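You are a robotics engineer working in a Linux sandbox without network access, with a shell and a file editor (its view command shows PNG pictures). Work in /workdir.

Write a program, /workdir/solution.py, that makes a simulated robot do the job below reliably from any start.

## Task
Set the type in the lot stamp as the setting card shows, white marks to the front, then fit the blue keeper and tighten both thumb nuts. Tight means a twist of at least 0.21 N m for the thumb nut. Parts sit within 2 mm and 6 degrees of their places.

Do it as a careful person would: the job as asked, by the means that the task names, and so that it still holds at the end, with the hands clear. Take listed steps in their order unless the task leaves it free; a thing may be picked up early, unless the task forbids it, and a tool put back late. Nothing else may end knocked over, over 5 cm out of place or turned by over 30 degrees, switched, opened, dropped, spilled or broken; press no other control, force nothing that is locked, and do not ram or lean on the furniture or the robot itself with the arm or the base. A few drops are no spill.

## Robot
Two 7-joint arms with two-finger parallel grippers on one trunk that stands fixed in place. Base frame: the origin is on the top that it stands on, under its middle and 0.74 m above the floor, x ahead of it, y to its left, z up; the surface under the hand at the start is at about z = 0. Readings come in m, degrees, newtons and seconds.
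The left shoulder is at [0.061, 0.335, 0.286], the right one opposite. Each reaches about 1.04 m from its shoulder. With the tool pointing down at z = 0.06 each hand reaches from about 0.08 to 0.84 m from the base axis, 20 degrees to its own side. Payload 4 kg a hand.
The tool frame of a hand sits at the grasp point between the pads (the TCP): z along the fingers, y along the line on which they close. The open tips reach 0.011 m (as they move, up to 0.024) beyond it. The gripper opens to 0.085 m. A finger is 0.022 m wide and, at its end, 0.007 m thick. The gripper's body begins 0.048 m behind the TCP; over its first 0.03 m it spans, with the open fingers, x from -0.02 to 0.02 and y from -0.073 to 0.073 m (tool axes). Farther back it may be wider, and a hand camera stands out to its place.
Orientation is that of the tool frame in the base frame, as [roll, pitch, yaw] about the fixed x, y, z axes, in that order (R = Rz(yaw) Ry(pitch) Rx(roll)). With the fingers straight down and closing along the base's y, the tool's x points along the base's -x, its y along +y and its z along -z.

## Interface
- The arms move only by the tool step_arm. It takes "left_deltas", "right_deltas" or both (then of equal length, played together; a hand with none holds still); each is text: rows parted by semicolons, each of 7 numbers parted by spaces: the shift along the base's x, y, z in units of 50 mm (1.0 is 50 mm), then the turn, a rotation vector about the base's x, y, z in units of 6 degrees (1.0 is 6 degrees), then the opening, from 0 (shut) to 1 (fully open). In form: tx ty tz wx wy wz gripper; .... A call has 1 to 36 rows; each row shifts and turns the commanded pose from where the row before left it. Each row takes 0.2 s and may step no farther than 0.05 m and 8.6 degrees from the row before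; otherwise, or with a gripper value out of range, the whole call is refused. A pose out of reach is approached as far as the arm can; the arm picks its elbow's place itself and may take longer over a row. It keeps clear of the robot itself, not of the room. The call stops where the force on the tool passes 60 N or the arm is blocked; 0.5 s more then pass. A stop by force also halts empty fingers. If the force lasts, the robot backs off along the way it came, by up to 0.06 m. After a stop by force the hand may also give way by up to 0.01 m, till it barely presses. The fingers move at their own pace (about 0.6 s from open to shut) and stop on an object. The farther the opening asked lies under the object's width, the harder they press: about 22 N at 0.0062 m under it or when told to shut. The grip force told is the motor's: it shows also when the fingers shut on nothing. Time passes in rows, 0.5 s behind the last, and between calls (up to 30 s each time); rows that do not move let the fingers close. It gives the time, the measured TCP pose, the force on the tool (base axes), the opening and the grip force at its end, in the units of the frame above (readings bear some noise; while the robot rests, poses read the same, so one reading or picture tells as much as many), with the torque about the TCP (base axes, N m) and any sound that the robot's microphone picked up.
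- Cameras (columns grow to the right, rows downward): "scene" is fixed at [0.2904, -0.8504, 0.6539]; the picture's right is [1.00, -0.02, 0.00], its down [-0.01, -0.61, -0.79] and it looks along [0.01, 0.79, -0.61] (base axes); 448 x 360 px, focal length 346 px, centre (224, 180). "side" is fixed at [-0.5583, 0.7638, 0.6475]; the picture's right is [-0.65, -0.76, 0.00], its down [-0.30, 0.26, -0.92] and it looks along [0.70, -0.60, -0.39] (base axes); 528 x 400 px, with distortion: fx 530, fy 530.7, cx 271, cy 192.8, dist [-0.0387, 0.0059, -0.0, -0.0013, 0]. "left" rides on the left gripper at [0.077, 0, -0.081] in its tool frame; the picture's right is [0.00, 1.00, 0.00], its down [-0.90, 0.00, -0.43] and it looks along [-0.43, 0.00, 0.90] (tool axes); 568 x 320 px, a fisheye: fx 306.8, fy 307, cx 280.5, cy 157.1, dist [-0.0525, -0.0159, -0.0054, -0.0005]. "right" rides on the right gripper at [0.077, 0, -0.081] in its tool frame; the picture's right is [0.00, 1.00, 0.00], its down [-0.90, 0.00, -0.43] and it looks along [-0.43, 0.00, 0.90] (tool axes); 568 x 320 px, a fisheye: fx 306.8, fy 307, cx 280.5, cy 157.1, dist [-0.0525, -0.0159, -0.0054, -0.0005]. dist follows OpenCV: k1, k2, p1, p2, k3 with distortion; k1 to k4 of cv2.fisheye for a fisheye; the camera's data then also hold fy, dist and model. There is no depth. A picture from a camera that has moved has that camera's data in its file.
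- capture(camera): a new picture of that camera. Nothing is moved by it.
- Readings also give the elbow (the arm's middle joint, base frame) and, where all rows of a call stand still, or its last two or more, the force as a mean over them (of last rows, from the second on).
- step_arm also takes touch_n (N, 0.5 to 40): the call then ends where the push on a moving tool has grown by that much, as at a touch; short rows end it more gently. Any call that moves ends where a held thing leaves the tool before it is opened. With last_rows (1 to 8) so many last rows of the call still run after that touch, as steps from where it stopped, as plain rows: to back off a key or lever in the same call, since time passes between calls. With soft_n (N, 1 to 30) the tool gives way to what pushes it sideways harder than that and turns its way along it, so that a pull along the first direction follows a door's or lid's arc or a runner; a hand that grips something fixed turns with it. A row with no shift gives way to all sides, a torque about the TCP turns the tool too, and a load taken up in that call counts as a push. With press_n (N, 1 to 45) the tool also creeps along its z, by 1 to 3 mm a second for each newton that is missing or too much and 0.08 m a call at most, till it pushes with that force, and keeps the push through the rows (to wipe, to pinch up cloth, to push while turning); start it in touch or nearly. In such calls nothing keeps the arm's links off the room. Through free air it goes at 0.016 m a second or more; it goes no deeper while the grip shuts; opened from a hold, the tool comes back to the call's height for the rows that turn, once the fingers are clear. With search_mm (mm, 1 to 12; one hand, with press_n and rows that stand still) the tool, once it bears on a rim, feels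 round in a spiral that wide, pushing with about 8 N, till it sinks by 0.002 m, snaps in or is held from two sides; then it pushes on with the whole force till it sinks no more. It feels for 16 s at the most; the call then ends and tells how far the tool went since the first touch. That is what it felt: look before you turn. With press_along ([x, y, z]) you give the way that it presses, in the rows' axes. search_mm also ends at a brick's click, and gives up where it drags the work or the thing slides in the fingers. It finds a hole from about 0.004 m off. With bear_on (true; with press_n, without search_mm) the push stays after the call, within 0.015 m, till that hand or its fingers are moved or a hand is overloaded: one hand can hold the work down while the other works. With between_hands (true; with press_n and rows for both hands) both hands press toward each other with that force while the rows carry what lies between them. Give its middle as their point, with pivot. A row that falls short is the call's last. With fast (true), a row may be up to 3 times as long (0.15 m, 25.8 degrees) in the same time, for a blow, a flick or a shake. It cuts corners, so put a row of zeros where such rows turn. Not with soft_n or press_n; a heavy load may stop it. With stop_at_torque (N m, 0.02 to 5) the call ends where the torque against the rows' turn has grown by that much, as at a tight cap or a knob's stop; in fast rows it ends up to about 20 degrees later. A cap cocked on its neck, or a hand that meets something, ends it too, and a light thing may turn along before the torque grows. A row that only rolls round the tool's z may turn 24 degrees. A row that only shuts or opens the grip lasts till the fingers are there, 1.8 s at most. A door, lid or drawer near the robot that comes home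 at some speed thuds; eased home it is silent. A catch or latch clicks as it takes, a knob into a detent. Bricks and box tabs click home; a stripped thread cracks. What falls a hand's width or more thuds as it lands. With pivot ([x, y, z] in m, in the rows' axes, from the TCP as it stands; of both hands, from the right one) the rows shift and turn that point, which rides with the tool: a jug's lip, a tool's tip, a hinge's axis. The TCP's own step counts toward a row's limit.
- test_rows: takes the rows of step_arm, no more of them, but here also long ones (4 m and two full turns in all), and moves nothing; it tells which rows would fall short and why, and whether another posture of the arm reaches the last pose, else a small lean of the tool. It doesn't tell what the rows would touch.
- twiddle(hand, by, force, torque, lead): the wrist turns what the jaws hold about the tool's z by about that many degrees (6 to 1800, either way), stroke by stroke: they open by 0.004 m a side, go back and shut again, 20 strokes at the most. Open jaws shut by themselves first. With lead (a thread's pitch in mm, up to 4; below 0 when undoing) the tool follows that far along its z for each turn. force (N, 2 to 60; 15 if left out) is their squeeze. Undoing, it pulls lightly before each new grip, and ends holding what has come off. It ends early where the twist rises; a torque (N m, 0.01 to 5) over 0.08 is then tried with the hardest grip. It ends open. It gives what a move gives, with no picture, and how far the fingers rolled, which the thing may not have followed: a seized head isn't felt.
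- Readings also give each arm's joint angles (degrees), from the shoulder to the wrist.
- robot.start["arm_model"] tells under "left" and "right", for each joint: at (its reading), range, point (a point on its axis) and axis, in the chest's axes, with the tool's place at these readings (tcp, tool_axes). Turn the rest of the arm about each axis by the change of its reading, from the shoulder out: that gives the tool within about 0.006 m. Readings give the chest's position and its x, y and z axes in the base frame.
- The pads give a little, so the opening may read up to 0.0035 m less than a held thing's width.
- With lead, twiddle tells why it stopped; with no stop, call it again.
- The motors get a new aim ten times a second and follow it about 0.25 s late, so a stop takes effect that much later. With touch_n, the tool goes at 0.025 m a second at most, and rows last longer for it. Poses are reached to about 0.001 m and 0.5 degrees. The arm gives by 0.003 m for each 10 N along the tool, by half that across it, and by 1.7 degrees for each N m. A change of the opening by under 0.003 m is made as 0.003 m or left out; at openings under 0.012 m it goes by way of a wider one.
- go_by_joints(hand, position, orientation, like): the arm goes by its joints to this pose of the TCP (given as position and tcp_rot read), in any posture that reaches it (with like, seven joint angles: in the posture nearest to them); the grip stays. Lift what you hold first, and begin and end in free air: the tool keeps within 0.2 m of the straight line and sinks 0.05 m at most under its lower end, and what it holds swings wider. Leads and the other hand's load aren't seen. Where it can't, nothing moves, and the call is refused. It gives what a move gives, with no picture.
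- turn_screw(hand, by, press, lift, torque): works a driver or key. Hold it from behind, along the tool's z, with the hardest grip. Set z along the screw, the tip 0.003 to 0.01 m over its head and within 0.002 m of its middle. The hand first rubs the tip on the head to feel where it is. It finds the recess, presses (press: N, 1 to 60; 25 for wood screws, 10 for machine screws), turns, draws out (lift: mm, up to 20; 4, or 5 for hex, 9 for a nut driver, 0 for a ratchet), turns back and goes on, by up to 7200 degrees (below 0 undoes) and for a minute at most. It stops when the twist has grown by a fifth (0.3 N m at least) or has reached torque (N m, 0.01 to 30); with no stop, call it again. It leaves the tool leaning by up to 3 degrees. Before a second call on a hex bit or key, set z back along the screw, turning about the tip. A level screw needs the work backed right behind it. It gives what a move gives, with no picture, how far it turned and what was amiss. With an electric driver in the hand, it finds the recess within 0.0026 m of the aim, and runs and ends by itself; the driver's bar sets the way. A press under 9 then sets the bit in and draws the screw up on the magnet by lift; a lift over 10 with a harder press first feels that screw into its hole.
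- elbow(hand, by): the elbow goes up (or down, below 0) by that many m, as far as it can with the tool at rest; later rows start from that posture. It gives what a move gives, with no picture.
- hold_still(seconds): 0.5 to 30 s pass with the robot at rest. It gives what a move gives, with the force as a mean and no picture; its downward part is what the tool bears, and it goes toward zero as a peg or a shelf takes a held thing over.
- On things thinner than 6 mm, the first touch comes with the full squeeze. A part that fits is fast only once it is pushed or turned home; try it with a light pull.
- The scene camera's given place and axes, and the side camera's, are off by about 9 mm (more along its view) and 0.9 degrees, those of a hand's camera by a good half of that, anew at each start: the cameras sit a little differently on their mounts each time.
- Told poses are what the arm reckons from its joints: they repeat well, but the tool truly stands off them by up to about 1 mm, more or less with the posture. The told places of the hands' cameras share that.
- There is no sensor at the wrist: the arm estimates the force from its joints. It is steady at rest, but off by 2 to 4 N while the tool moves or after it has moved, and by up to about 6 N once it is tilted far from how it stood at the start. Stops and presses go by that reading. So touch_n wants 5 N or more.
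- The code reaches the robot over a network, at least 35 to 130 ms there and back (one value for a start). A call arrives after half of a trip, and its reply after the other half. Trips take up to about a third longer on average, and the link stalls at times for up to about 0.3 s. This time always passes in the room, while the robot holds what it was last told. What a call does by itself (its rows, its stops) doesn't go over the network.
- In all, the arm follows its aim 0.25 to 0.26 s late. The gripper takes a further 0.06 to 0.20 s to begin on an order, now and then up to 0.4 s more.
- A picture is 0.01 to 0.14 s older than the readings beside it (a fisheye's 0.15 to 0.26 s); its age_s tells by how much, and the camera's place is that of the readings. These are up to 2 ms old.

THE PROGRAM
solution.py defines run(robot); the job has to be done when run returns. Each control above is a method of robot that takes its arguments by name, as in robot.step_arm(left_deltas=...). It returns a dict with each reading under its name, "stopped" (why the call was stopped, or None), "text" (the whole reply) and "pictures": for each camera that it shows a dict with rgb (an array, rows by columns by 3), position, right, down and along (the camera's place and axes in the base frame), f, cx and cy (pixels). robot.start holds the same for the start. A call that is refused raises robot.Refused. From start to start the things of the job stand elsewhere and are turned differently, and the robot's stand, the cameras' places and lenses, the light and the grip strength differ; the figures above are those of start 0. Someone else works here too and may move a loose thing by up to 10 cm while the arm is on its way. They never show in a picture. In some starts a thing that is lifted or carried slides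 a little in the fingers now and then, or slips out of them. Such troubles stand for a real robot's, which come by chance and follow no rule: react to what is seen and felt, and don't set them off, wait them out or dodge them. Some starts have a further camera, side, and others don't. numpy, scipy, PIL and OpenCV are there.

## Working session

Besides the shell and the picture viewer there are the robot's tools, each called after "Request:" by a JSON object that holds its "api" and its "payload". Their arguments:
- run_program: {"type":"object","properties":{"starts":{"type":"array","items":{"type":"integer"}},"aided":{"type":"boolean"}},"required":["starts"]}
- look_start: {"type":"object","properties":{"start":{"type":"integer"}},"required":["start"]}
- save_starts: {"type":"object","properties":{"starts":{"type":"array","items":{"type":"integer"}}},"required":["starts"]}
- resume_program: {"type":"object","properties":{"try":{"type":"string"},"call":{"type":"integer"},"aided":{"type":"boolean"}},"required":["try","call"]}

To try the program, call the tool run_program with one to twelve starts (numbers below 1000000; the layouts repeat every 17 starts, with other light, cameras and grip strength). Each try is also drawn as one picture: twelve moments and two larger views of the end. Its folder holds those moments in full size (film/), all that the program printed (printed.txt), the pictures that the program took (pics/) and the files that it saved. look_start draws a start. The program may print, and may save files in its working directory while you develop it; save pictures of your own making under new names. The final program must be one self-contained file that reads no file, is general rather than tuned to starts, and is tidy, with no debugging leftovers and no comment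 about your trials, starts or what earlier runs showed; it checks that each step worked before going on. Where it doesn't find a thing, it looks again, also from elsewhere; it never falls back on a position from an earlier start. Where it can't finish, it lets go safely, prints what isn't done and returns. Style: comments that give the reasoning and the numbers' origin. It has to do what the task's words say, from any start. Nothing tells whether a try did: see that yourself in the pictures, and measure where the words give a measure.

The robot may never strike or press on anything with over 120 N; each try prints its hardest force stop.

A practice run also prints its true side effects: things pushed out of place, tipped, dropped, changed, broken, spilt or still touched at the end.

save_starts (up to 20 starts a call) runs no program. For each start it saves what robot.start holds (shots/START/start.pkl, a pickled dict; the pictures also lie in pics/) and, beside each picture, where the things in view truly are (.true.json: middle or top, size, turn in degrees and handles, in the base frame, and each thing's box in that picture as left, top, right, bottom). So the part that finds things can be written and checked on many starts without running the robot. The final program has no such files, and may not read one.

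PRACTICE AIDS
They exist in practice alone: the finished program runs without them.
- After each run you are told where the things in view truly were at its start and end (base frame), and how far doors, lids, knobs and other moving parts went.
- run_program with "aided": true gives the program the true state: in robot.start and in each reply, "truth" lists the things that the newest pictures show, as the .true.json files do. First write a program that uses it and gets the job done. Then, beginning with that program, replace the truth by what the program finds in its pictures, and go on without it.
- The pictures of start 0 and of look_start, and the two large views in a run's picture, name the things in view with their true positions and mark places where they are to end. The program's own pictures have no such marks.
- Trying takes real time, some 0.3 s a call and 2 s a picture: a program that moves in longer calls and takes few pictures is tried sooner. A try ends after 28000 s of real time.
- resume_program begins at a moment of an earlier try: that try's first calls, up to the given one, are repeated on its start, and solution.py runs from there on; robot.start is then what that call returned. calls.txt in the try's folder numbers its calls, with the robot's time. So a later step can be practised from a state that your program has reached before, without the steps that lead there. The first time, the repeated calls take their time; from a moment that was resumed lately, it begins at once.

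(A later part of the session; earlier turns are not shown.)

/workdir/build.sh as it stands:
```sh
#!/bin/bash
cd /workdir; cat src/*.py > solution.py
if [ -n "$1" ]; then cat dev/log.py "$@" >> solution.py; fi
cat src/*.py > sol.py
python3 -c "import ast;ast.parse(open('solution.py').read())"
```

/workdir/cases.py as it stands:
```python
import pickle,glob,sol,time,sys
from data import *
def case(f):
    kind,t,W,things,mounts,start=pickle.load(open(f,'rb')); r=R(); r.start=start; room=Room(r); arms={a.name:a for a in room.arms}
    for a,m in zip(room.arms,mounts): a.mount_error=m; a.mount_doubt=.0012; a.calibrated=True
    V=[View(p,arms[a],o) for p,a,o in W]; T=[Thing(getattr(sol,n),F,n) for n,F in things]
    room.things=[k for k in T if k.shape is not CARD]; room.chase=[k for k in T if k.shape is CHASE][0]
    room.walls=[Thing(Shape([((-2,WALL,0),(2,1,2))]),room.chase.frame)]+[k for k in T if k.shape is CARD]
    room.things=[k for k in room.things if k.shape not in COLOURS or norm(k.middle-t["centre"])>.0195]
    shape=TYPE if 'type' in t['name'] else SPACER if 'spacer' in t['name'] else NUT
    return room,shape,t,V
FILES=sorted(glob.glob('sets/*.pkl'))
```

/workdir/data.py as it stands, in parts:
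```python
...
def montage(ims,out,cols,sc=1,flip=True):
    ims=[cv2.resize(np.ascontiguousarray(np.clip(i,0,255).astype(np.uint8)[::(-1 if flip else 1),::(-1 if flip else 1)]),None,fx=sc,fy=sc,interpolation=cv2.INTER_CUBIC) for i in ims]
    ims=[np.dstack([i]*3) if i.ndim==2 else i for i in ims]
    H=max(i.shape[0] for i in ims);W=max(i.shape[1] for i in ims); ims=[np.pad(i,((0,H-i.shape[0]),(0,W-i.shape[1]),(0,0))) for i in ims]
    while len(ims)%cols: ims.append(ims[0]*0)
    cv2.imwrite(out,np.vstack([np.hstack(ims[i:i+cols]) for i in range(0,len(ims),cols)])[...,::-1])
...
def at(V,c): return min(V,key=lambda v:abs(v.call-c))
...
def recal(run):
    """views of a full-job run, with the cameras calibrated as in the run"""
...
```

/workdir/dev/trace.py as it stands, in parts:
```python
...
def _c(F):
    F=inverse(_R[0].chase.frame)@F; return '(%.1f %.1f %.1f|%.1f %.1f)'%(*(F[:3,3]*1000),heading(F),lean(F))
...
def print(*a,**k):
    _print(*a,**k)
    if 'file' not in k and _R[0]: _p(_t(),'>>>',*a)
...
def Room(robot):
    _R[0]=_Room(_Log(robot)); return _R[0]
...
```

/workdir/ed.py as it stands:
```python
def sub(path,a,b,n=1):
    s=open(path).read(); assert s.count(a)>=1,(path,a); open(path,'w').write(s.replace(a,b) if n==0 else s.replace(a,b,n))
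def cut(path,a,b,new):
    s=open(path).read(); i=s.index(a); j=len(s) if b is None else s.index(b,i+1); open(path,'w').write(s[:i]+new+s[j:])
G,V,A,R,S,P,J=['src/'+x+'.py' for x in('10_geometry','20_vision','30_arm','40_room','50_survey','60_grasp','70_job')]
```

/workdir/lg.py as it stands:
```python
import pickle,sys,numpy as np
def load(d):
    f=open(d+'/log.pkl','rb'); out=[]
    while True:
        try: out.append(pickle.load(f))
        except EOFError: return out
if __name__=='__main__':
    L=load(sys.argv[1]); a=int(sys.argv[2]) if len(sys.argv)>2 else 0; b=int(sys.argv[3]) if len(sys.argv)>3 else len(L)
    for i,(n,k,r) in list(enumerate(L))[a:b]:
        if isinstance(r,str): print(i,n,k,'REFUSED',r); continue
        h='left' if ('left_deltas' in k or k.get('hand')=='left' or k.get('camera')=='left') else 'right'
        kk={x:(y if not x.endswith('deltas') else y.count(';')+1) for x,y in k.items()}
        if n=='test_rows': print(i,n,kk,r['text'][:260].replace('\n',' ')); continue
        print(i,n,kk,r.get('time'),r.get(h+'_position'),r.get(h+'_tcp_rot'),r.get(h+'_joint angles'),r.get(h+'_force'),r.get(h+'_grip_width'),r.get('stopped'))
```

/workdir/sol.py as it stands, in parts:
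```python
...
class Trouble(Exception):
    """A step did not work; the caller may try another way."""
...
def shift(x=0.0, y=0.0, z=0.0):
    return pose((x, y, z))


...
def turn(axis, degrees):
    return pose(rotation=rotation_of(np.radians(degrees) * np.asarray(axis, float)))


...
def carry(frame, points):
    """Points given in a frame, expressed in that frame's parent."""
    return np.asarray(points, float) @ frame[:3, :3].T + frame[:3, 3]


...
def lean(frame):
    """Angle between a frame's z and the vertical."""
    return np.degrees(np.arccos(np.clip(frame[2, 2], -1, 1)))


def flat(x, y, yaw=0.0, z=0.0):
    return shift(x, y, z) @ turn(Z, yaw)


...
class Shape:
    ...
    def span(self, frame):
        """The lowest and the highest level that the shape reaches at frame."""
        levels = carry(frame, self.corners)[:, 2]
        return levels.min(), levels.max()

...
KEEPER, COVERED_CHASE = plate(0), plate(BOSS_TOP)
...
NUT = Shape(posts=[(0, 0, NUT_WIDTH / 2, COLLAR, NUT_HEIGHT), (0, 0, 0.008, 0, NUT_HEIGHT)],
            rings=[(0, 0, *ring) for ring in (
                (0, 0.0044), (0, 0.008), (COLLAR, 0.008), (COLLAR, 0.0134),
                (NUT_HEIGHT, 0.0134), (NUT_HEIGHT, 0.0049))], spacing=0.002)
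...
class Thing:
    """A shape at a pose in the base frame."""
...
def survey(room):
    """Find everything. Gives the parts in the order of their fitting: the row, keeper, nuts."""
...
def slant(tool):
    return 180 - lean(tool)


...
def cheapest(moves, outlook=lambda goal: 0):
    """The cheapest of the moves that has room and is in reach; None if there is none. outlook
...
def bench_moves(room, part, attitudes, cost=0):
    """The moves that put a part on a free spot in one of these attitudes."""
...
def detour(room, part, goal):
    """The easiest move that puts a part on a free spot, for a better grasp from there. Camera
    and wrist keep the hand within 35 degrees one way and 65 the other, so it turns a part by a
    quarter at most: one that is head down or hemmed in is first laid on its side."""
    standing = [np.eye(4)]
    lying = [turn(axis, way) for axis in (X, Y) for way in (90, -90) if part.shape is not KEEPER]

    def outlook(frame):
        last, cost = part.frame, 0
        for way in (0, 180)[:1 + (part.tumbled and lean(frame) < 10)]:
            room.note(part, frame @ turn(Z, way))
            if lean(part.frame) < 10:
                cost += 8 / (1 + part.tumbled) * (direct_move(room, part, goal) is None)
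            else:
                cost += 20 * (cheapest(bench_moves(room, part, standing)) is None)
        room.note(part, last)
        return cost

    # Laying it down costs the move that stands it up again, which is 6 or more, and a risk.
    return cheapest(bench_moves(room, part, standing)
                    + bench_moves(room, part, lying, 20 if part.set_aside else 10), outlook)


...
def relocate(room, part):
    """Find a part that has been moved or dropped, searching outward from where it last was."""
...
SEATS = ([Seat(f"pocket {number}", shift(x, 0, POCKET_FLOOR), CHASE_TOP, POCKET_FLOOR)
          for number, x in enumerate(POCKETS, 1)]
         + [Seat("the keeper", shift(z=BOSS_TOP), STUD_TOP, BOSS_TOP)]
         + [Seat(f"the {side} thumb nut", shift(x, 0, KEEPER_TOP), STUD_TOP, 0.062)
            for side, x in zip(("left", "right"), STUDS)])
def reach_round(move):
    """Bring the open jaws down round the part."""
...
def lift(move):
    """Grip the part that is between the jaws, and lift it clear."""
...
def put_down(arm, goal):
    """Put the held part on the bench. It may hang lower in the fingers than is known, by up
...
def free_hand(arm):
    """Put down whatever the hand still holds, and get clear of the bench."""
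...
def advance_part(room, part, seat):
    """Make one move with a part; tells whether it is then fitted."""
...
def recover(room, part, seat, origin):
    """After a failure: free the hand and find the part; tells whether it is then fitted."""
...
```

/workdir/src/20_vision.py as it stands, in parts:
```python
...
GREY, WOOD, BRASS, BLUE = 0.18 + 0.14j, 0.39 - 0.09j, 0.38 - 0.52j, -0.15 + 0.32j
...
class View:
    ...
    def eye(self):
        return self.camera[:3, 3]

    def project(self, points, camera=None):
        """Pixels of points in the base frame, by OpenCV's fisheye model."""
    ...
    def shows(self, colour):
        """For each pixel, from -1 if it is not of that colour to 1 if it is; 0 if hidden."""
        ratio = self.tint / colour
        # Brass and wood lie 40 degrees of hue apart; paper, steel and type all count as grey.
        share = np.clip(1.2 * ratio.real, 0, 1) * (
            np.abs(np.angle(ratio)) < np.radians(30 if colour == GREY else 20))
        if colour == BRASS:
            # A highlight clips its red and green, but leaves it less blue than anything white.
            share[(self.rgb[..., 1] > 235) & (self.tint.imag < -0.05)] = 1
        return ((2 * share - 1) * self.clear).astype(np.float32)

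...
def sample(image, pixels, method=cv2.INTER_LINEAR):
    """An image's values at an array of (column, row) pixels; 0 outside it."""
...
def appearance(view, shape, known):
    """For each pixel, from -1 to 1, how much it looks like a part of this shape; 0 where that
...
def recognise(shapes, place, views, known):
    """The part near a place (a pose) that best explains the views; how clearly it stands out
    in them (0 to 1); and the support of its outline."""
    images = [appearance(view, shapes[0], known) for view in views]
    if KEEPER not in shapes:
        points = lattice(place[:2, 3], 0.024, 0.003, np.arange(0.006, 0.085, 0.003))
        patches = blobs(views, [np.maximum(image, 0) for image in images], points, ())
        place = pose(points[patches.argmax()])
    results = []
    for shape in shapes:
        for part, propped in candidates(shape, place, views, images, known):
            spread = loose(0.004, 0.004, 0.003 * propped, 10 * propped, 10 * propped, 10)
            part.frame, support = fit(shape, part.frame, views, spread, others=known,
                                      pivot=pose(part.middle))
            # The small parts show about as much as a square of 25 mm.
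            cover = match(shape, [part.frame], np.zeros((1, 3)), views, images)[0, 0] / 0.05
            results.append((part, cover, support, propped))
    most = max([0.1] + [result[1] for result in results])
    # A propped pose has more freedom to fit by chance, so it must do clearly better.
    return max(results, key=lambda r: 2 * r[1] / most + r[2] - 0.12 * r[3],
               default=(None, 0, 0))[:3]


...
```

```bash
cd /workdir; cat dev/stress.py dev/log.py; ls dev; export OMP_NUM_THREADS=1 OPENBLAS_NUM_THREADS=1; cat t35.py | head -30
```

```text
# dev only: let go of the load now and then, in the middle of a move
_rng=np.random.default_rng(); _plan={}; _play=Arm.play; _lift=lift
RATE={TYPE:.25,SPACER:.35,NUT:.45,KEEPER:.45}
def lift(move):
    _plan.clear()
    if _rng.random()<RATE[move.part.shape]: _plan['rows']=int(_rng.uniform(2,32))
    return _lift(move)
def _stress(self,steps,**k):
    if self.load is not None and 'rows' in _plan and np.any(steps):
        n=_plan['rows']
        if n>=len(steps): _plan['rows']-=len(steps)
        else:
            _plan.clear(); r=_play(self,steps[:n],**k) if n else None
            if r: return r
            part=self.load; self.load=None; self.grip=self.opening+.006; _p(_t(),'DROP at',_c(self.tool@self.hold))
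            _play(self,(list(steps[n:n+2])+[np.zeros(6)]*3)[:4]); self.grip=0; self.load=part
            raise Trouble(f"the {part.name} has slipped out of the fingers")
    return _play(self,steps,**k)
Arm.play=_stress


import pickle as _pickle
REPLAY=None
class _Log:
    def __init__(s, robot):
        s._r=robot; s.start=robot.start; s.Refused=robot.Refused; s.f=open('log.pkl','wb'); s.n=0; s.old=[]
        if REPLAY:
            f=open('/workdir/runs/%s/log.pkl'%REPLAY[0],'rb'); s.start=_pickle.load(f)[2]; n=0
            while n<REPLAY[1]:
                s.old.append(_pickle.load(f)); n+=not isinstance(s.old[-1][2],str)
        s.truth=s.start.get('truth')
        _pickle.dump(('start',{},s.start),s.f)
    def __getattr__(s,name):
        f=getattr(s._r,name)
        def call(**k):
            try:
                if s.old:
                    n,k,r=s.old.pop(0); assert n==name,('replay',s.n,n,name)
                    if isinstance(r,str): raise s.Refused(r)
                else: r=f(**k)
            except s.Refused as e:
                _pickle.dump((name,k,str(e)),s.f); print('   REFUSED',name,e); raise
            s.n+=1; s.truth=r.get('truth',s.truth)
            _pickle.dump((name,k,r),s.f); s.f.flush(); return r
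        return call
drops.py
job0.py
job1.py
lift0.py
log.py
only.py
only_survey.py
stress.py
survey0.py
survey1.py
swing.py
trace.py
from cases import *
import multiprocessing as mp
cv2.setNumThreads(1)
N=int(sys.argv[1]); pat=sys.argv[2] if len(sys.argv)>2 else ''
def one(f):
    room,shape,t,V=case(f); P=np.array(t['centre']); known=[k for k in room.obstacles if k.distance(P)<.15]; t0=time.time()
    if len(V)<4: return f,None,None,None
    W=V[2:2+N]; th,cov,sup=recognise((shape,) if shape is TYPE else (SPACER,NUT),pose(P+(.008,-.008,0)),W,known)
    if th is None: return f,True,'none',[]
    e=(th.middle-P)*1000; bad=norm(e)>3 or abs(lean(th.frame)-t['tilt'])>6 and shape is not NUT or th.shape is not shape
    s='%s %s tilt %s | %s %d cov %.2f sup %.2f %.1fs'%(t['name'][-12:],(carry(inverse(room.chase.frame),P)*1000).round(),t['tilt'],e.round(1),round(lean(th.frame)),cov,sup,time.time()-t0)
    if bad:
        rs=sol.RESULTS; most=max(r[1] for r in rs)
        ok=[r for r in rs if norm(r[0].middle-P)<.003 and abs(lean(r[0].frame)-t['tilt'])<6 and r[0].shape is shape]
        s+=' || right: '+' '.join('%.2f/%.2f/%d'%r[1:] for r in sorted(ok,key=lambda r:-r[2])[:2])
    return f,bad,s,(sup,[crop(v,draw(v,[th],2),P,45,2).astype(np.uint8) for v in W[:2]])
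if __name__=='__main__':
    ims=[]; good=[]
    with mp.Pool(2) as p:
        for f,bad,s,x in p.imap(one,[f for f in FILES if pat in f]):
            if s is None: continue
            if bad or x[0]<.62: print(f[5:-4],'BAD' if bad else 'low',s); ims+=x[1] if x else []
            if not bad: good.append(x[0])
    print(len(good),'good; support percentiles',np.percentile(good,(0,10,50)).round(2))
    if ims: montage(ims[:48],'m.png',8,1)
```

```bash
cd /workdir; cat > dev/flip.py <<'EOF'
# dev only: turn a nut over on purpose, then let the program right it
def run(robot):
    room=Room(robot); parts=survey(room)
    for nut,seat in zip(parts[-2:],SEATS[-2:]):
        try:
            for att in ([turn(a,w) for a in (X,Y) for w in (90,-90)],[turn(X,180),turn(Y,180)]):
                move=cheapest(bench_moves(room,nut,att)); print('flip move',move and (round(slant(move.pick)),round(slant(move.place))))
                if move is None: raise Trouble('no move')
                reach_round(move); lift(move); put_down(move.arm,move.goal); free_hand(move.arm)
        except Trouble as e:
            print('setup trouble',e); free_hand(room.worker)
        relocate(room,nut); print('FOUND',_c(nut.frame))
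        for _ in range(8):
            if lean(nut.frame)<10: break
            origin=nut.frame
            try: advance_part(room,nut,seat)
            except Trouble as e: print('trouble',e); recover(room,nut,seat,origin)
        free_hand(room.worker); relocate(room,nut); print('END',_c(nut.frame))
EOF
./build.sh dev/trace.py dev/flip.py
```

```text
(no output)
```

Request:
{"api": "run_program", "payload": {"starts": [0,5,10], "aided": true}}

```text
start 0: the program ran to its end; ended at 659 s after 364 calls; force stops 0; side effects: none; picture: runs/045_start0/film.png
truly, at the start (base frame, m): letter p type middle [0.405, -0.288, 0.027], turned -90.0 degrees; figure seven type middle [0.405, 0.354, 0.027], turned -90.0 degrees; brass spacer middle [0.363, -0.493, 0.017], turned 179.0 degrees; figure two type middle [0.295, 0.312, 0.027], turned -90.0 degrees; figure five type middle [0.295, 0.186, 0.027], turned -90.0 degrees; figure four type middle [0.295, 0.228, 0.027], turned -90.0 degrees; figure three type middle [0.295, 0.27, 0.027], turned -90.0 degrees; brass spacer middle [0.261, -0.003, 0.017], turned 4.0 degrees; letter g type middle [0.405, 0.228, 0.027], turned -90.0 degrees; letter r type middle [0.405, -0.33, 0.027], turned -90.0 degrees; letter k type middle [0.405, -0.246, 0.027], turned -90.0 degrees; figure one type middle [0.295, 0.354, 0.027], turned -90.0 degrees; keeper plate middle [0.19, -0.144, 0.004], turned 82.0 degrees; thumb nut middle [0.281, -0.24, 0.008], turned -113.0 degrees; thumb nut middle [0.285, -0.316, 0.008], turned -78.0 degrees; letter j type middle [0.405, 0.186, 0.027], turned -90.0 degrees
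truly, at the end (base frame, m): letter p type middle [0.405, -0.288, 0.027], turned -90.0 degrees; figure seven type middle [0.405, 0.354, 0.027], turned -90.0 degrees; brass spacer middle [0.363, -0.493, 0.017], turned 179.0 degrees; figure two type middle [0.295, 0.312, 0.027], turned -90.0 degrees; figure five type middle [0.295, 0.186, 0.027], turned -90.0 degrees; figure four type middle [0.295, 0.228, 0.027], turned -90.0 degrees; figure three type middle [0.295, 0.27, 0.027], turned -90.0 degrees; brass spacer middle [0.261, -0.003, 0.017], turned 4.0 degrees; letter g type middle [0.405, 0.228, 0.027], turned -90.0 degrees; letter r type middle [0.405, -0.33, 0.027], turned -90.0 degrees; letter k type middle [0.405, -0.246, 0.027], turned -90.0 degrees; figure one type middle [0.295, 0.354, 0.027], turned -90.0 degrees; keeper plate middle [0.19, -0.144, 0.004], turned 82.0 degrees; thumb nut middle [0.295, -0.228, 0.008], turned -105.0 degrees; thumb nut middle [0.276, 0.09, 0.008], turned 13.0 degrees; type chase middle [0.375, -0.03, 0.033], turned -90.0 degrees
flip move (60, 30)
flip move (30, 60)
FOUND (-120.5 -98.6 16.0|86.7 180.0)
END (-119.8 -99.4 -0.0|92.2 0.0)
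flip move (30, 60)
flip move (30, 60)
FOUND (198.4 -79.4 16.0|86.3 180.0)
END (198.2 -80.1 -0.0|89.4 0.0)

start 5: the program ran to its end; ended at 578 s after 273 calls; force stops 0; side effects: none; picture: runs/045_start5/film.png
truly, at the start (base frame, m): letter p type middle [0.405, -0.388, 0.027], turned -90.0 degrees; figure seven type middle [0.405, 0.254, 0.027], turned -90.0 degrees; brass spacer middle [0.371, -0.448, 0.017], turned -30.0 degrees; figure two type middle [0.295, 0.212, 0.027], turned -90.0 degrees; figure five type middle [0.295, 0.086, 0.027], turned -90.0 degrees; figure four type middle [0.295, 0.128, 0.027], turned -90.0 degrees; figure three type middle [0.295, 0.17, 0.027], turned -90.0 degrees; brass spacer middle [0.214, -0.314, 0.017], turned -148.0 degrees; letter g type middle [0.405, 0.128, 0.027], turned -90.0 degrees; letter r type middle [0.405, -0.43, 0.027], turned -90.0 degrees; letter k type middle [0.405, -0.346, 0.027], turned -90.0 degrees; figure one type middle [0.295, 0.254, 0.027], turned -90.0 degrees; keeper plate middle [0.263, -0.09, 0.004], turned -77.0 degrees; thumb nut middle [0.313, -0.3, 0.008], turned -66.0 degrees; thumb nut middle [0.32, -0.444, 0.008], turned -31.0 degrees; setting card middle [0.564, -0.029, 0.133], turned -84.0 degrees
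truly, at the end (base frame, m): letter p type middle [0.405, -0.388, 0.027], turned -90.0 degrees; figure seven type middle [0.405, 0.254, 0.027], turned -90.0 degrees; brass spacer middle [0.371, -0.448, 0.017], turned -30.0 degrees; figure two type middle [0.295, 0.212, 0.027], turned -90.0 degrees; figure five type middle [0.295, 0.086, 0.027], turned -90.0 degrees; figure four type middle [0.295, 0.128, 0.027], turned -90.0 degrees; figure three type middle [0.295, 0.17, 0.027], turned -90.0 degrees; brass spacer middle [0.214, -0.314, 0.017], turned -148.0 degrees; letter g type middle [0.405, 0.128, 0.027], turned -90.0 degrees; letter r type middle [0.405, -0.43, 0.027], turned -90.0 degrees; letter k type middle [0.405, -0.346, 0.027], turned -90.0 degrees; figure one type middle [0.295, 0.254, 0.027], turned -90.0 degrees; keeper plate middle [0.263, -0.09, 0.004], turned -77.0 degrees; thumb nut middle [0.313, -0.3, 0.008], turned -66.0 degrees; thumb nut middle [0.154, -0.05, 0.008], turned 75.0 degrees; type chase middle [0.375, -0.13, 0.033], turned -90.0 degrees
flip move (45, 45)
setup trouble the thumb nut is not in its place
FOUND (170.2 -62.6 0.0|87.6 0.0)
END (170.6 -62.7 0.0|88.5 0.0)
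flip move (60, 30)
flip move None
setup trouble no move
FOUND (-76.2 -227.0 14.0|178.9 90.0)
END (-79.9 -220.6 0.0|86.6 0.0)

start 10: the program ran to its end; ended at 878 s after 393 calls; force stops 0; side effects: none; picture: runs/045_start10/film.png
truly, at the start (base frame, m): letter p type middle [0.224, -0.066, 0.027], turned -135.0 degrees; figure seven type middle [0.678, 0.388, 0.027], turned -135.0 degrees; brass spacer middle [0.09, -0.063, 0.017], turned -131.0 degrees; figure two type middle [0.571, 0.436, 0.027], turned -135.0 degrees; figure five type middle [0.482, 0.347, 0.027], turned -135.0 degrees; figure four type middle [0.511, 0.377, 0.027], turned -135.0 degrees; figure three type middle [0.541, 0.406, 0.027], turned -135.0 degrees; brass spacer middle [0.12, -0.08, 0.01], turned 40.0 degrees; letter g type middle [0.589, 0.299, 0.027], turned -135.0 degrees; letter r type middle [0.194, -0.096, 0.027], turned -135.0 degrees; letter k type middle [0.254, -0.036, 0.027], turned -135.0 degrees; figure one type middle [0.6, 0.466, 0.027], turned -135.0 degrees; keeper plate middle [0.268, 0.386, 0.004], turned 9.0 degrees; thumb nut middle [0.211, 0.074, 0.008], turned -155.0 degrees; thumb nut middle [0.123, 0.069, 0.008], turned 55.0 degrees; setting card middle [0.49, -0.034, 0.133], turned -131.0 degrees
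truly, at the end (base frame, m): letter p type middle [0.224, -0.066, 0.027], turned -135.0 degrees; figure seven type middle [0.678, 0.388, 0.027], turned -135.0 degrees; brass spacer middle [0.09, -0.063, 0.017], turned -131.0 degrees; figure two type middle [0.571, 0.436, 0.027], turned -135.0 degrees; figure five type middle [0.482, 0.347, 0.027], turned -135.0 degrees; figure four type middle [0.511, 0.377, 0.027], turned -135.0 degrees; figure three type middle [0.541, 0.406, 0.027], turned -135.0 degrees; brass spacer middle [0.12, -0.08, 0.01], turned 40.0 degrees; letter g type middle [0.589, 0.299, 0.027], turned -135.0 degrees; letter r type middle [0.194, -0.096, 0.027], turned -135.0 degrees; letter k type middle [0.254, -0.036, 0.027], turned -135.0 degrees; figure one type middle [0.6, 0.466, 0.027], turned -135.0 degrees; keeper plate middle [0.268, 0.386, 0.004], turned 9.0 degrees; thumb nut middle [0.232, 0.123, 0.008], turned -158.0 degrees; thumb nut middle [0.133, 0.108, 0.008], turned 0.0 degrees; type chase middle [0.385, 0.138, 0.033], turned -135.0 degrees
flip move (36, 60)
flip move None
setup trouble no move
FOUND (203.1 -165.1 10.9|177.9 90.8)
END (199.5 -158.1 -2.0|-13.2 1.2)
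flip move (45, 45)
flip move (30, 60)
FOUND (118.6 -100.1 16.0|135.2 180.0)
END (118.5 -98.8 -0.0|131.1 0.0)
```

```bash
cd /workdir; for s in 5 10; do echo == $s; sed -n '/survey/,$p' runs/045_start$s/trace.txt | cut -c1-170; done
```

```text
== 5
 302.2 #150 survey 1KRG_3452_7P
 302.2 #150 >>> flip move (45, 45)
 324.7 #155 confirm False (170.3 -62.6 0.0|92.4 0.0) sup 1.00 like 0.17
 324.7 #155 reach_round TROUBLE the thumb nut is not in its place
 324.7 #155 >>> setup trouble the thumb nut is not in its place
 325.6 #156 free_hand 
 330.8 #160 look_down [ 0.12 -0.09  0.  ]
 334.3 #164 look_down [ 0.22 -0.03  0.  ]
 334.3 #164 sightings n=2 0.32(175 -65 12) 0.10(15 135 60)
 359.2 #175 recognise NUT n=2 cov 0.92 sup 1.00 (170.2 -62.6 0.0|87.6 0.0)
 359.2 #175 relocate 
 359.2 #175 >>> FOUND (170.2 -62.6 0.0|87.6 0.0)
 365.5 #176 free_hand 
 369.5 #180 look_down [ 0.12 -0.09  0.  ]
 373.8 #184 look_down [ 0.22 -0.03  0.  ]
 373.8 #184 sightings n=2 0.25(170 -60 35)
 392.0 #193 recognise NUT n=2 cov 0.93 sup 1.00 (170.6 -62.7 0.0|88.5 0.0)
 392.0 #193 relocate 
 392.0 #193 >>> END (170.6 -62.7 0.0|88.5 0.0)
 392.0 #193 >>> flip move (60, 30)
 428.9 #197 call right go_by_joints  
 443.4 #203 confirm True (314.4 -54.8 0.0|93.2 0.0) sup 1.00 0.55 like 0.80
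 448.4 #207 confirm True (314.2 -54.8 0.0|93.3 0.0) sup 1.00 0.29 like 0.95
 453.6 #210 lift hold (-12.5 0.0 -24.7|-46.6 46.6 -81.0) w 28.2
 470.7 #217 put_down 
 472.7 #218 free_hand 
 472.7 #218 >>> flip move None
 472.7 #218 >>> setup trouble no move
 474.1 #219 free_hand 
 483.2 #223 look_down [-0.13 -0.25  0.  ]
 486.7 #227 look_down [-0.03 -0.19  0.  ]
 486.7 #227 sightings n=2 0.41(-75 -220 12)
 511.8 #238 recognise NUT n=2 cov 0.73 sup 0.82 (-76.2 -227.0 14.0|178.9 90.0)
 511.8 #238 relocate 
 511.8 #238 >>> FOUND (-76.2 -227.0 14.0|178.9 90.0)
 511.8 #238 next_move == the right thumb nut thumb nut right 45/45 DETOUR
 528.8 #242 confirm True (-76.0 -226.9 14.0|178.3 90.0) sup 0.79 like 1.00
 534.2 #246 confirm True (-76.4 -225.0 14.0|177.5 90.0) sup 0.74 like 0.79
 539.0 #249 lift hold (-4.5 0.0 -28.5|35.1 35.1 84.9) w 27.2
 556.1 #256 put_down 
 558.1 #257 free_hand 
 562.0 #261 look_down [-0.13 -0.25  0.  ]
 565.5 #265 look_down [-0.03 -0.19  0.  ]
 565.5 #265 sightings n=2 0.28(-80 -220 35)
 577.6 #273 recognise NUT n=2 cov 0.84 sup 1.00 (-79.9 -220.6 0.0|86.6 0.0)
 577.6 #273 relocate 
 577.6 #273 >>> END (-79.9 -220.6 0.0|86.6 0.0)
== 10
 412.3 #176 survey 1KRG_3452_7P
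 412.3 #176 >>> flip move (36, 60)
 424.0 #180 confirm True (237.1 -137.3 -2.4|-108.1 6.1) sup 0.77 0.47 like 1.00
 428.8 #184 confirm True (238.1 -137.2 -2.4|-108.3 6.1) sup 0.52 0.22 like 1.00
 433.5 #187 lift hold (7.5 -0.0 -32.6|-23.4 -23.4 87.8) w 28.1
 450.9 #191 call left go_by_joints  
 465.1 #197 put_down 
 467.3 #198 free_hand 
 467.3 #198 >>> flip move None
 467.3 #198 >>> setup trouble no move
 468.6 #199 free_hand 
 472.5 #203 look_down [ 0.15 -0.19  0.  ]
 475.9 #207 look_down [ 0.25 -0.13  0.  ]
 475.9 #207 sightings n=2 0.48(205 -160 12)
 487.5 #215 recognise NUT n=2 cov 0.76 sup 0.81 (203.2 -164.6 8.9|178.3 90.8)
 512.0 #218 call left go_by_joints  
 516.8 #222 recognise NUT n=3 cov 0.76 sup 0.85 (203.1 -165.1 10.9|177.9 90.8)
 516.8 #222 relocate 
 516.8 #222 >>> FOUND (203.1 -165.1 10.9|177.9 90.8)
 516.8 #222 next_move == the left thumb nut thumb nut left 61/30 DETOUR
 537.7 #225 call left go_by_joints  
 542.4 #229 confirm True (204.4 -166.5 10.9|179.1 90.8) sup 0.76 like 1.00
 547.6 #233 confirm True (204.6 -167.0 10.9|179.4 90.8) sup 0.75 like 1.00
 552.5 #236 lift hold (1.9 0.0 -30.7|23.5 -23.5 -87.8) w 27.3
 555.4 #238 call left elbow  
 570.8 #241 call left go_by_joints  
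 585.0 #247 put_down 
 587.0 #248 free_hand 
 595.7 #252 look_down [ 0.15 -0.19  0.  ]
 599.1 #256 look_down [ 0.25 -0.13  0.  ]
 599.1 #256 sightings n=2 0.47(200 -160 12)
 610.1 #259 call left go_by_joints  
 624.5 #266 call left go_by_joints  
 629.2 #270 recognise NUT n=2 cov 0.94 sup 1.00 (198.6 -157.7 -2.5|10.3 1.7)
 654.2 #273 call left go_by_joints  
 659.1 #277 recognise NUT n=3 cov 0.95 sup 1.00 (199.5 -158.1 -2.0|-13.2 1.2)
 659.1 #277 relocate 
 659.1 #277 >>> END (199.5 -158.1 -2.0|-13.2 1.2)
 659.1 #277 >>> flip move (45, 45)
 679.6 #280 call left go_by_joints  
 684.1 #284 confirm True (168.6 -78.7 -0.0|130.9 0.0) sup 1.00 0.59 like 0.91
 688.8 #288 confirm True (168.5 -78.7 -0.0|130.9 0.0) sup 1.00 0.38 like 0.85
 693.6 #291 lift hold (-9.9 0.0 -27.2|-35.2 35.2 -84.9) w 28.1
 708.1 #298 put_down 
 710.3 #299 free_hand 
 710.3 #299 >>> flip move (30, 60)
 719.8 #303 confirm True (126.7 -103.2 14.0|89.6 90.0) sup 0.88 like 1.00
 725.3 #307 confirm True (127.1 -103.0 14.0|90.4 90.0) sup 0.63 like 0.78
 730.1 #310 lift hold (1.7 -0.0 -16.8|-90.7 -90.7 52.4) w 27.3
 743.6 #317 put_down 
 745.8 #318 free_hand 
 752.5 #322 look_down [ 0.07 -0.13  0.  ]
 755.8 #326 look_down [ 0.17 -0.07  0.  ]
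 755.8 #326 sightings n=2 0.49(120 -100 12) 0.17(0 125 60) 0.12(160 135 60)
 767.0 #334 recognise NUT n=2 cov 0.92 sup 0.78 (118.6 -100.1 16.0|135.2 180.0)
 767.0 #334 relocate 
 767.0 #334 >>> FOUND (118.6 -100.1 16.0|135.2 180.0)
 767.0 #334 next_move == the right thumb nut thumb nut left 30/60 DETOUR
 781.0 #338 confirm True (119.2 -99.3 16.0|135.2 180.0) sup 0.91 like 1.00
 785.6 #342 confirm True (119.4 -99.0 16.0|135.2 180.0) sup 0.85 like 0.99
 790.8 #345 lift hold (-1.7 0.0 -14.1|110.3 110.3 29.7) w 28.1
 805.6 #352 put_down 
 805.6 #352 next_move == the right thumb nut thumb nut left 30/60 DETOUR
 812.7 #356 confirm True (111.8 -100.7 14.0|91.3 90.0) sup 0.79 like 1.00
 818.2 #360 confirm True (112.1 -100.6 14.0|90.1 90.0) sup 0.79 like 0.85
 823.0 #363 lift hold (-11.6 -0.0 -24.4|46.6 46.6 81.0) w 28.1
 836.5 #370 put_down 
 838.7 #371 free_hand 
 845.5 #375 look_down [ 0.07 -0.13  0.  ]
 848.9 #379 look_down [ 0.17 -0.07  0.  ]
 848.9 #379 sightings n=2 0.48(120 -100 35) 0.16(0 125 60) 0.13(160 135 60)
 860.6 #387 recognise NUT n=2 cov 0.93 sup 1.00 (116.7 -98.6 -2.7|108.1 4.9)
 877.8 #393 recognise NUT n=3 cov 0.94 sup 0.87 (118.5 -98.8 -0.0|131.1 0.0)
 877.8 #393 relocate 
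 877.8 #393 >>> END (118.5 -98.8 -0.0|131.1 0.0)
```

```bash
cd /workdir; cat data.py | head -60; cat t43.py | head -20; ls runs/045_start5/pics | tail -30 | head -40; grep -n "" runs/045_start5/calls.txt | sed -n 150,160p | cut -c1-120
```

```text
import lg,lay,numpy as np,cv2
from sol import *
class R: 
    class Refused(Exception): pass
def views(d):
    L=lg.load(d); r=R(); r.start=L[0][2]; room=Room(r); out=[]; arms={a.name:a for a in room.arms}; T={}
    for i,(n,k,rep) in enumerate(L):
        if n=='tag':
            if k['tag']: out[-1].tag=k['tag']
            continue
        if isinstance(rep,str): continue
        if n=='capture':
            a=arms[k['camera']]; v=View(rep['pictures'][a.name],a,a.opening); v.tag='first'; v.truth=rep.get('truth'); v.call=i; out.append(v)
        elif n!='test_rows': room.readings.update(rep)
    return room,out
def montage(ims,out,cols,sc=1,flip=True):
    ims=[cv2.resize(np.ascontiguousarray(np.clip(i,0,255).astype(np.uint8)[::(-1 if flip else 1),::(-1 if flip else 1)]),None,fx=sc,fy=sc,interpolation=cv2.INTER_CUBIC) for i in ims]
    ims=[np.dstack([i]*3) if i.ndim==2 else i for i in ims]
    H=max(i.shape[0] for i in ims);W=max(i.shape[1] for i in ims); ims=[np.pad(i,((0,H-i.shape[0]),(0,W-i.shape[1]),(0,0))) for i in ims]
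    while len(ims)%cols: ims.append(ims[0]*0)
    cv2.imwrite(out,np.vstack([np.hstack(ims[i:i+cols]) for i in range(0,len(ims),cols)])[...,::-1])
def draw(v,things,sc=3,col=(255,0,255),img=None):
    im=cv2.resize(v.rgb,None,fx=sc,fy=sc,interpolation=cv2.INTER_CUBIC) if img is None else img
    for t in things:
        P=carry(t.frame,t.shape.points); P=P[~t.hides(v.eye,P,-.0001)]
        for p in v.project(P): cv2.circle(im,tuple(int(x) for x in np.round((p+.5)*sc-.5)),1,col,-1)
    return im
def crop(v,im,P,half,sc=3):
    c=np.round((v.project(np.array(P,float))+.5)*sc).astype(int); h=half*sc; im=np.pad(im,((h,h),(h,h),(0,0))); c=np.clip(c,0,[568*sc,320*sc])
    return im[c[1]:c[1]+2*h,c[0]:c[0]+2*h]
def calibrated(n,run='010',show=False):
    room,V=views(f'runs/{run}_start{n}'); T=lay.truths(n); C=lay.chase_of(T)
    a=[v for v in V if v.tag=='cal'][0].arm; W=[v for v in V if v.arm is a and v.tag in('cal','survey')]
    F,sup=calibrate(a,C,W); a.mount_doubt=.002
    if show: print(n,a.name,len(W),'sup %.2f'%sup,'chase',(inverse(C)@F)[:3,3].round(4)*1000,round(heading(inverse(C)@F),2),'mount',(a.mount_error[:3,3]*1000).round(1),np.degrees(difference(np.eye(4),a.mount_error)[1]).round(2))
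    room.chase=Thing(CHASE,F); return room,V,T,F
def cal(run):
    """views of a full-job run with the cameras calibrated on the true chase"""
    room,V=views('runs/'+run); n=int(run.split('start')[1])%17; T=lay.truths(n); C=lay.chase_of(T); F=C
    for a in room.arms[::1 if n!=10 else -1]:
        P=carry(C,(0,0,.03)); W=[v for v in V if v.arm is a and v.opening>.08 and v.call<260 and v.sees(carry(C,[(x,0,.03) for x in(-.1,0,.1)])).sum()>=2 and norm(v.eye-P)<.48][:8]
        if len(W)>=3:
            F,sup=calibrate(a,C,W,[]); a.mount_doubt=.0012
            for v in V:
                if v.arm is a: v.clear=v.clear_pixels()
    room.chase=Thing(CHASE,F); return room,V,F
def at(V,c): return min(V,key=lambda v:abs(v.call-c))
import functools
@functools.cache
def recal(run):
    """views of a full-job run, with the cameras calibrated as in the run"""
    room,V=views('runs/'+run); n=int(run.split('start')[1])%17; C=lay.chase_of(lay.truths(n)); F=None
    for l in open(f'runs/{run}/trace.txt'):
        if ' calibrate ' not in l: continue
        c,name,k=int(l.split('#')[1].split()[0]),l.split()[3],int(l.split('n=')[1].split()[0])
        a=[x for x in room.arms if x.name==name][0]; W=[v for v in V if v.arm is a and v.call<=c+1][-k:]
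        G,sup=calibrate(a,C,W); a.mount_doubt=.0012; F=G if F is None else F
    for v in V: v.clear=v.clear_pixels()
    room.chase=Thing(CHASE,F); return room,V,F
import lg,sys,numpy as np,cv2,pickle
from data import montage
# crops of captures by call number, round a true thing
def stream(run):
    f=open('runs/%s/log.pkl'%run,'rb'); n=-1
    while True:
        try: name,k,r=pickle.load(f)
        except EOFError: return
        if not isinstance(r,str): n+=1
        yield n,name,k,r
if __name__=='__main__':
  run,calls,what=sys.argv[1],eval(sys.argv[2]),sys.argv[3]; near=np.array(eval(sys.argv[4])); ims=[]
  for n,name,k,r in stream(run):
    if name=='capture' and any(abs(n-c)<=1 for c in calls):
        T=[t for t in r['truth'] if what in t['name']]; t=min(T,key=lambda t:np.linalg.norm(np.array(t['centre'])-near)); print(n,t['centre'],t['yaw'],t['tilt'])
        from sol import camera_pose,carry,inverse
        p=r['pictures'][k['camera']]; l=carry(inverse(camera_pose(p)),t['centre']); rad=np.hypot(*l[:2]); a=np.arctan2(rad,l[2]); px=np.array([p['cx'],p['cy']])+p['f']*l[:2]/rad*a*(1-.05*a*a)
        h=int(.025*307/np.linalg.norm(l))+8
        ims.append(cv2.resize(cv2.getRectSubPix(np.asarray(p['rgb']),(2*h,2*h),tuple(px)),(260,260),interpolation=cv2.INTER_CUBIC))
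    if n>max(calls)+1: break
218_right.json
218_right.png
223_right.json
223_right.png
227_right.json
227_right.png
239_right.json
239_right.png
243_right.json
243_right.png
261_right.json
261_right.png
265_right.json
265_right.png
271_right.json
271_right.png
277_right.json
277_right.png
281_right.json
281_right.png
285_right.json
285_right.png
301_right.json
301_right.png
306_right.json
306_right.png
310_right.json
310_right.png
314_right.json
314_right.png
150:150 302.4 s capture
151:151 310.1 s test_rows
152:152 317.9 s step_arm
153:153 323.5 s step_arm
154:154 324.7 s hold_still
155:155 324.8 s capture
156:156 325.6 s step_arm
157:157 325.7 s test_rows
158:158 329.5 s step_arm
159:159 330.8 s hold_still
160:160 330.9 s capture
```

```bash
cd /workdir; export OMP_NUM_THREADS=1 OPENBLAS_NUM_THREADS=1; cat > t56.py <<'EOF'
from data import *
room,V,F=recal('045_start5'); v=at(V,156); P=carry(F,(.1703,-.0626,.008))
nut=Thing(NUT,F@shift(.1703,-.0626,0))
a=appearance(v,NUT,())
px=v.project(carry(nut.frame,NUT.core)); print(v.call, np.percentile(sample(v.rgb,px),(10,50,90),axis=0).round(), np.percentile(np.degrees(np.angle(sample(v.tint.real,px)+1j*sample(v.tint.imag,px))),(10,50,90)).round(), np.degrees(np.angle(BRASS)),np.percentile(np.abs(sample(v.tint.real,px)+1j*sample(v.tint.imag,px)),(10,50,90)).round(2))
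montage([v.rgb,np.dstack([(a+1)*127]*3)],'m.png',1,1.5)
EOF
python3 t56.py
```

```text
155 [[ 70.  66.  48.]
 [227. 229. 165.]
 [230. 232. 191.]] [-49. -34. -19.] -53.84181456019167 [0.22 0.28 0.41]
```

View /workdir/m.png

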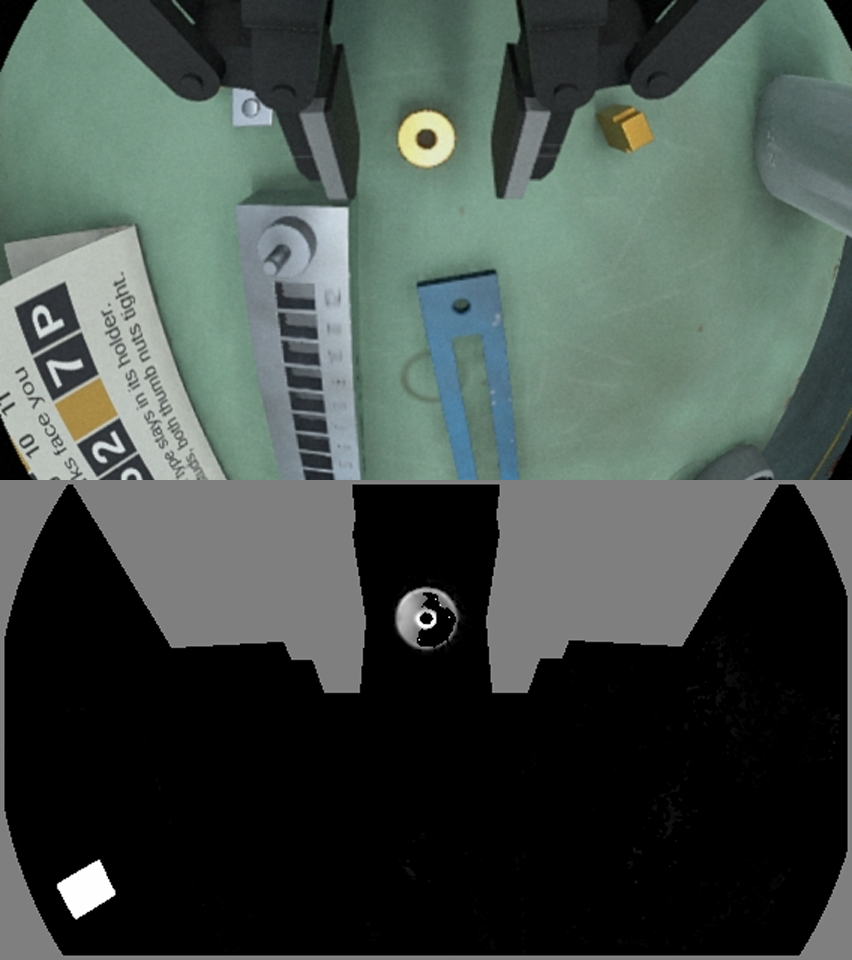

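```bash
cd /workdir; export OMP_NUM_THREADS=1 OPENBLAS_NUM_THREADS=1; cat cases.py | head -40; ./build.sh; time python3 t35.py 2; time python3 t35.py 3
```

```text
import pickle,glob,sol,time,sys
from data import *
def case(f):
    kind,t,W,things,mounts,start=pickle.load(open(f,'rb')); r=R(); r.start=start; room=Room(r); arms={a.name:a for a in room.arms}
    for a,m in zip(room.arms,mounts): a.mount_error=m; a.mount_doubt=.0012; a.calibrated=True
    V=[View(p,arms[a],o) for p,a,o in W]; T=[Thing(getattr(sol,n),F,n) for n,F in things]
    room.things=[k for k in T if k.shape is not CARD]; room.chase=[k for k in T if k.shape is CHASE][0]
    room.walls=[Thing(Shape([((-2,WALL,0),(2,1,2))]),room.chase.frame)]+[k for k in T if k.shape is CARD]
    room.things=[k for k in room.things if k.shape not in COLOURS or norm(k.middle-t["centre"])>.0195]
    shape=TYPE if 'type' in t['name'] else SPACER if 'spacer' in t['name'] else NUT
    return room,shape,t,V
FILES=sorted(glob.glob('sets/*.pkl'))multiprocessing.pool.RemoteTraceback: 
"""
Traceback (most recent call last):
  File "/workdir/t35.py", line 13, in one
    rs=sol.RESULTS; most=max(r[1] for r in rs)
       ^^^^^^^^^^^
AttributeError: module 'sol' has no attribute 'RESULTS'
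"""

The above exception was the direct cause of the following exception:

Traceback (most recent call last):
  File "/workdir/t35.py", line 20, in <module>
    for f,bad,s,x in p.imap(one,[f for f in FILES if pat in f]):
                     ~~~~~~^^^^^^^^^^^^^^^^^^^^^^^^^^^^^^^^^^^^
AttributeError: module 'sol' has no attribute 'RESULTS'

real	0m27.992s
user	0m54.858s
sys	0m0.237s
multiprocessing.pool.RemoteTraceback: 
"""
Traceback (most recent call last):
  File "/workdir/t35.py", line 13, in one
    rs=sol.RESULTS; most=max(r[1] for r in rs)
       ^^^^^^^^^^^
AttributeError: module 'sol' has no attribute 'RESULTS'
"""

The above exception was the direct cause of the following exception:

Traceback (most recent call last):
  File "/workdir/t35.py", line 20, in <module>
    for f,bad,s,x in p.imap(one,[f for f in FILES if pat in f]):
                     ~~~~~~^^^^^^^^^^^^^^^^^^^^^^^^^^^^^^^^^^^^
AttributeError: module 'sol' has no attribute 'RESULTS'

real	1m4.382s
user	2m7.020s
sys	0m0.235s
```

```bash
cd /workdir; export OMP_NUM_THREADS=1 OPENBLAS_NUM_THREADS=1; python3 - <<'EOF'
s=open('t35.py').read()
i=s.index('    if bad:\n'); j=s.index('    return f,bad,s,(sup')
s=s[:i]+s[j:]
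s=s.replace("if bad or x[0]<.62:","if bad or x[0]<.62 or not bad and 0.5<min(float(s.split('|')[1].split(']')[1].split()[0])%90,90-float(s.split('|')[1].split(']')[1].split()[0])%90)<9:")
open('t35.py','w').write(s)
EOF
time python3 t35.py 3
```

```text
28_0_04 low re four type [-169.  -60.   11.] tilt 90 | [ 0.9  1.5 -0.1] 88 cov 0.83 sup 0.86 5.8s
39_25_00 BAD two type [-213.  -16.   12.] tilt 90 | [  4.8 -10.   -1. ] 88 cov 1.01 sup 0.86 5.6s
40_21_09 low brass spacer [-168.   38.    9.] tilt 87 | [-0.2 -0.8 -1.7] 88 cov 0.95 sup 0.88 7.3s
68 good; support percentiles [0.64 0.73 0.83]
real	3m26.921s
user	6m44.901s
sys	0m0.648s
```

View /workdir/m.png

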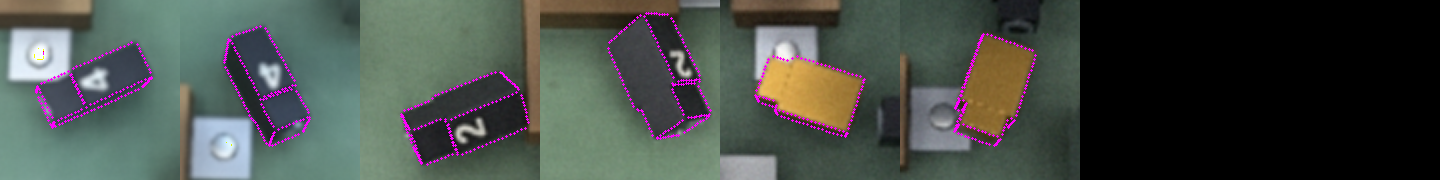

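```bash
cd /workdir; export OMP_NUM_THREADS=1 OPENBLAS_NUM_THREADS=1; cat > e.py <<'EOF'
from ed import *
sub(V,'''            share[(self.rgb[..., 1] > 235) & (self.tint.imag < -0.05)] = 1
''','''            share[(self.rgb[..., 1] > 210) & (self.tint.real > 0.1) & (self.tint.imag < -0.05)] = 1
''')
sub(V,'''            # The small parts show about as much as a square of 25 mm.
''','''            # Heights seem off by up to 3 mm. What is that near to flat on the bench is flat.
            tilt = shape.radius * norm(np.sort(np.abs(part.frame[2, :3]))[:2])
            if propped and tilt < 0.0025 and shape.span(part.frame)[0] < 0.002:
                continue
            # The small parts show about as much as a square of 25 mm.
''')
sub(P,'''    standing = [np.eye(4)]
    lying = [turn(axis, way) for axis in (X, Y) for way in (90, -90) if part.shape is not KEEPER]
''','''    standing = [np.eye(4)]
    lying = [turn(axis, way) for axis in (X, Y) for way in (90, -90) if part.shape is not KEEPER]
''')
EOF
python3 e.py; ./build.sh; time python3 t35.py 2
```

```text
28_0_03 BAD e three type [107.  81.   7.] tilt 90 | [2.2 2.1 1.1] 86 cov 0.79 sup 0.55 4.1s
28_0_04 low re four type [-169.  -60.   11.] tilt 90 | [0.8 1.5 0.6] 88 cov 0.79 sup 0.81 4.0s
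28_2_03 BAD e three type [ 75. -23.  52.] tilt 0 | [ 1.2 -0.3 -0.4] 180 cov 0.48 sup 0.66 3.4s
28_2_07 BAD brass spacer [-100. -118.    7.] tilt 90 | [-0.2 -1.7  8. ] 90 cov 0.93 sup 0.58 6.0s
39_25_00 BAD two type [-213.  -16.   12.] tilt 90 | [ 4.7 -9.9 -1.8] 90 cov 1.00 sup 0.80 4.3s
40_21_09 low brass spacer [-168.   38.    9.] tilt 87 | [-0.  -0.8 -2. ] 88 cov 0.95 sup 0.85 5.9s
40_22_09 BAD etter g type [-268.   21.   35.] tilt 0 | [ 0.5 -2.5  4.2] 164 cov 0.59 sup 0.61 4.8s
40_24_06 BAD etter g type [-244.   37.   23.] tilt 90 | [ -0.2 -21.8  55.7] 148 cov 0.62 sup 0.44 4.0s
40_30_09 BAD brass spacer [-258.  -45.    7.] tilt 90 | [-0.6 -1.8  8. ] 90 cov 0.94 sup 0.46 6.1s
62 good; support percentiles [0.65 0.74 0.84]
real	2m34.509s
user	5m5.250s
sys	0m0.536s
```

```bash
cd /workdir; export OMP_NUM_THREADS=1 OPENBLAS_NUM_THREADS=1; for c in 28_2_07 40_30_09; do python3 t35.py 3 $c; done; sed -i 's/if propped and tilt < 0.0025/if propped and tilt < -0.0025/' sol.py; echo OLD;  for c in 28_2_07 40_30_09; do python3 t35.py 2 $c; done; ./build.sh
```

```text
1 good; support percentiles [0.83 0.83 0.83]
1 good; support percentiles [0.74 0.74 0.74]
OLD
28_2_07 BAD brass spacer [-100. -118.    7.] tilt 90 | [-0.2 -1.7  8. ] 90 cov 0.93 sup 0.58 5.4s
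40_30_09 BAD brass spacer [-258.  -45.    7.] tilt 90 | [-0.6 -1.8  8. ] 90 cov 0.94 sup 0.46 5.8sTraceback (most recent call last):
  File "/workdir/t35.py", line 20, in <module>
    print(len(good),'good; support percentiles',np.percentile(good,(0,10,50)).round(2))
                                                ~~~~~~~~~~~~~^^^^^^^^^^^^^^^^
    return _quantile_unchecked(
        a, q, axis, out, overwrite_input, method, keepdims, weights)
    return _ureduce(a,
                    func=_quantile_ureduce_func,
    ...<5 lines>...
                    overwrite_input=overwrite_input,
                    method=method)
    r = func(a, **kwargs)
    result = _quantile(arr,
                       quantiles=q,
    ...<2 lines>...
                       out=out,
                       weights=wgt)
    slices_having_nans = np.isnan(arr[-1, ...])
                                  ~~~^^^^^^^^^
IndexError: index -1 is out of bounds for axis 0 with size 0
Traceback (most recent call last):
  File "/workdir/t35.py", line 20, in <module>
    print(len(good),'good; support percentiles',np.percentile(good,(0,10,50)).round(2))
                                                ~~~~~~~~~~~~~^^^^^^^^^^^^^^^^
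IndexError: index -1 is out of bounds for axis 0 with size 0
```

```bash
cd /workdir; ./build.sh dev/trace.py; df -h /workdir | tail -1
```

```text
/dev/vda        252G   11G   71G  14% /
```

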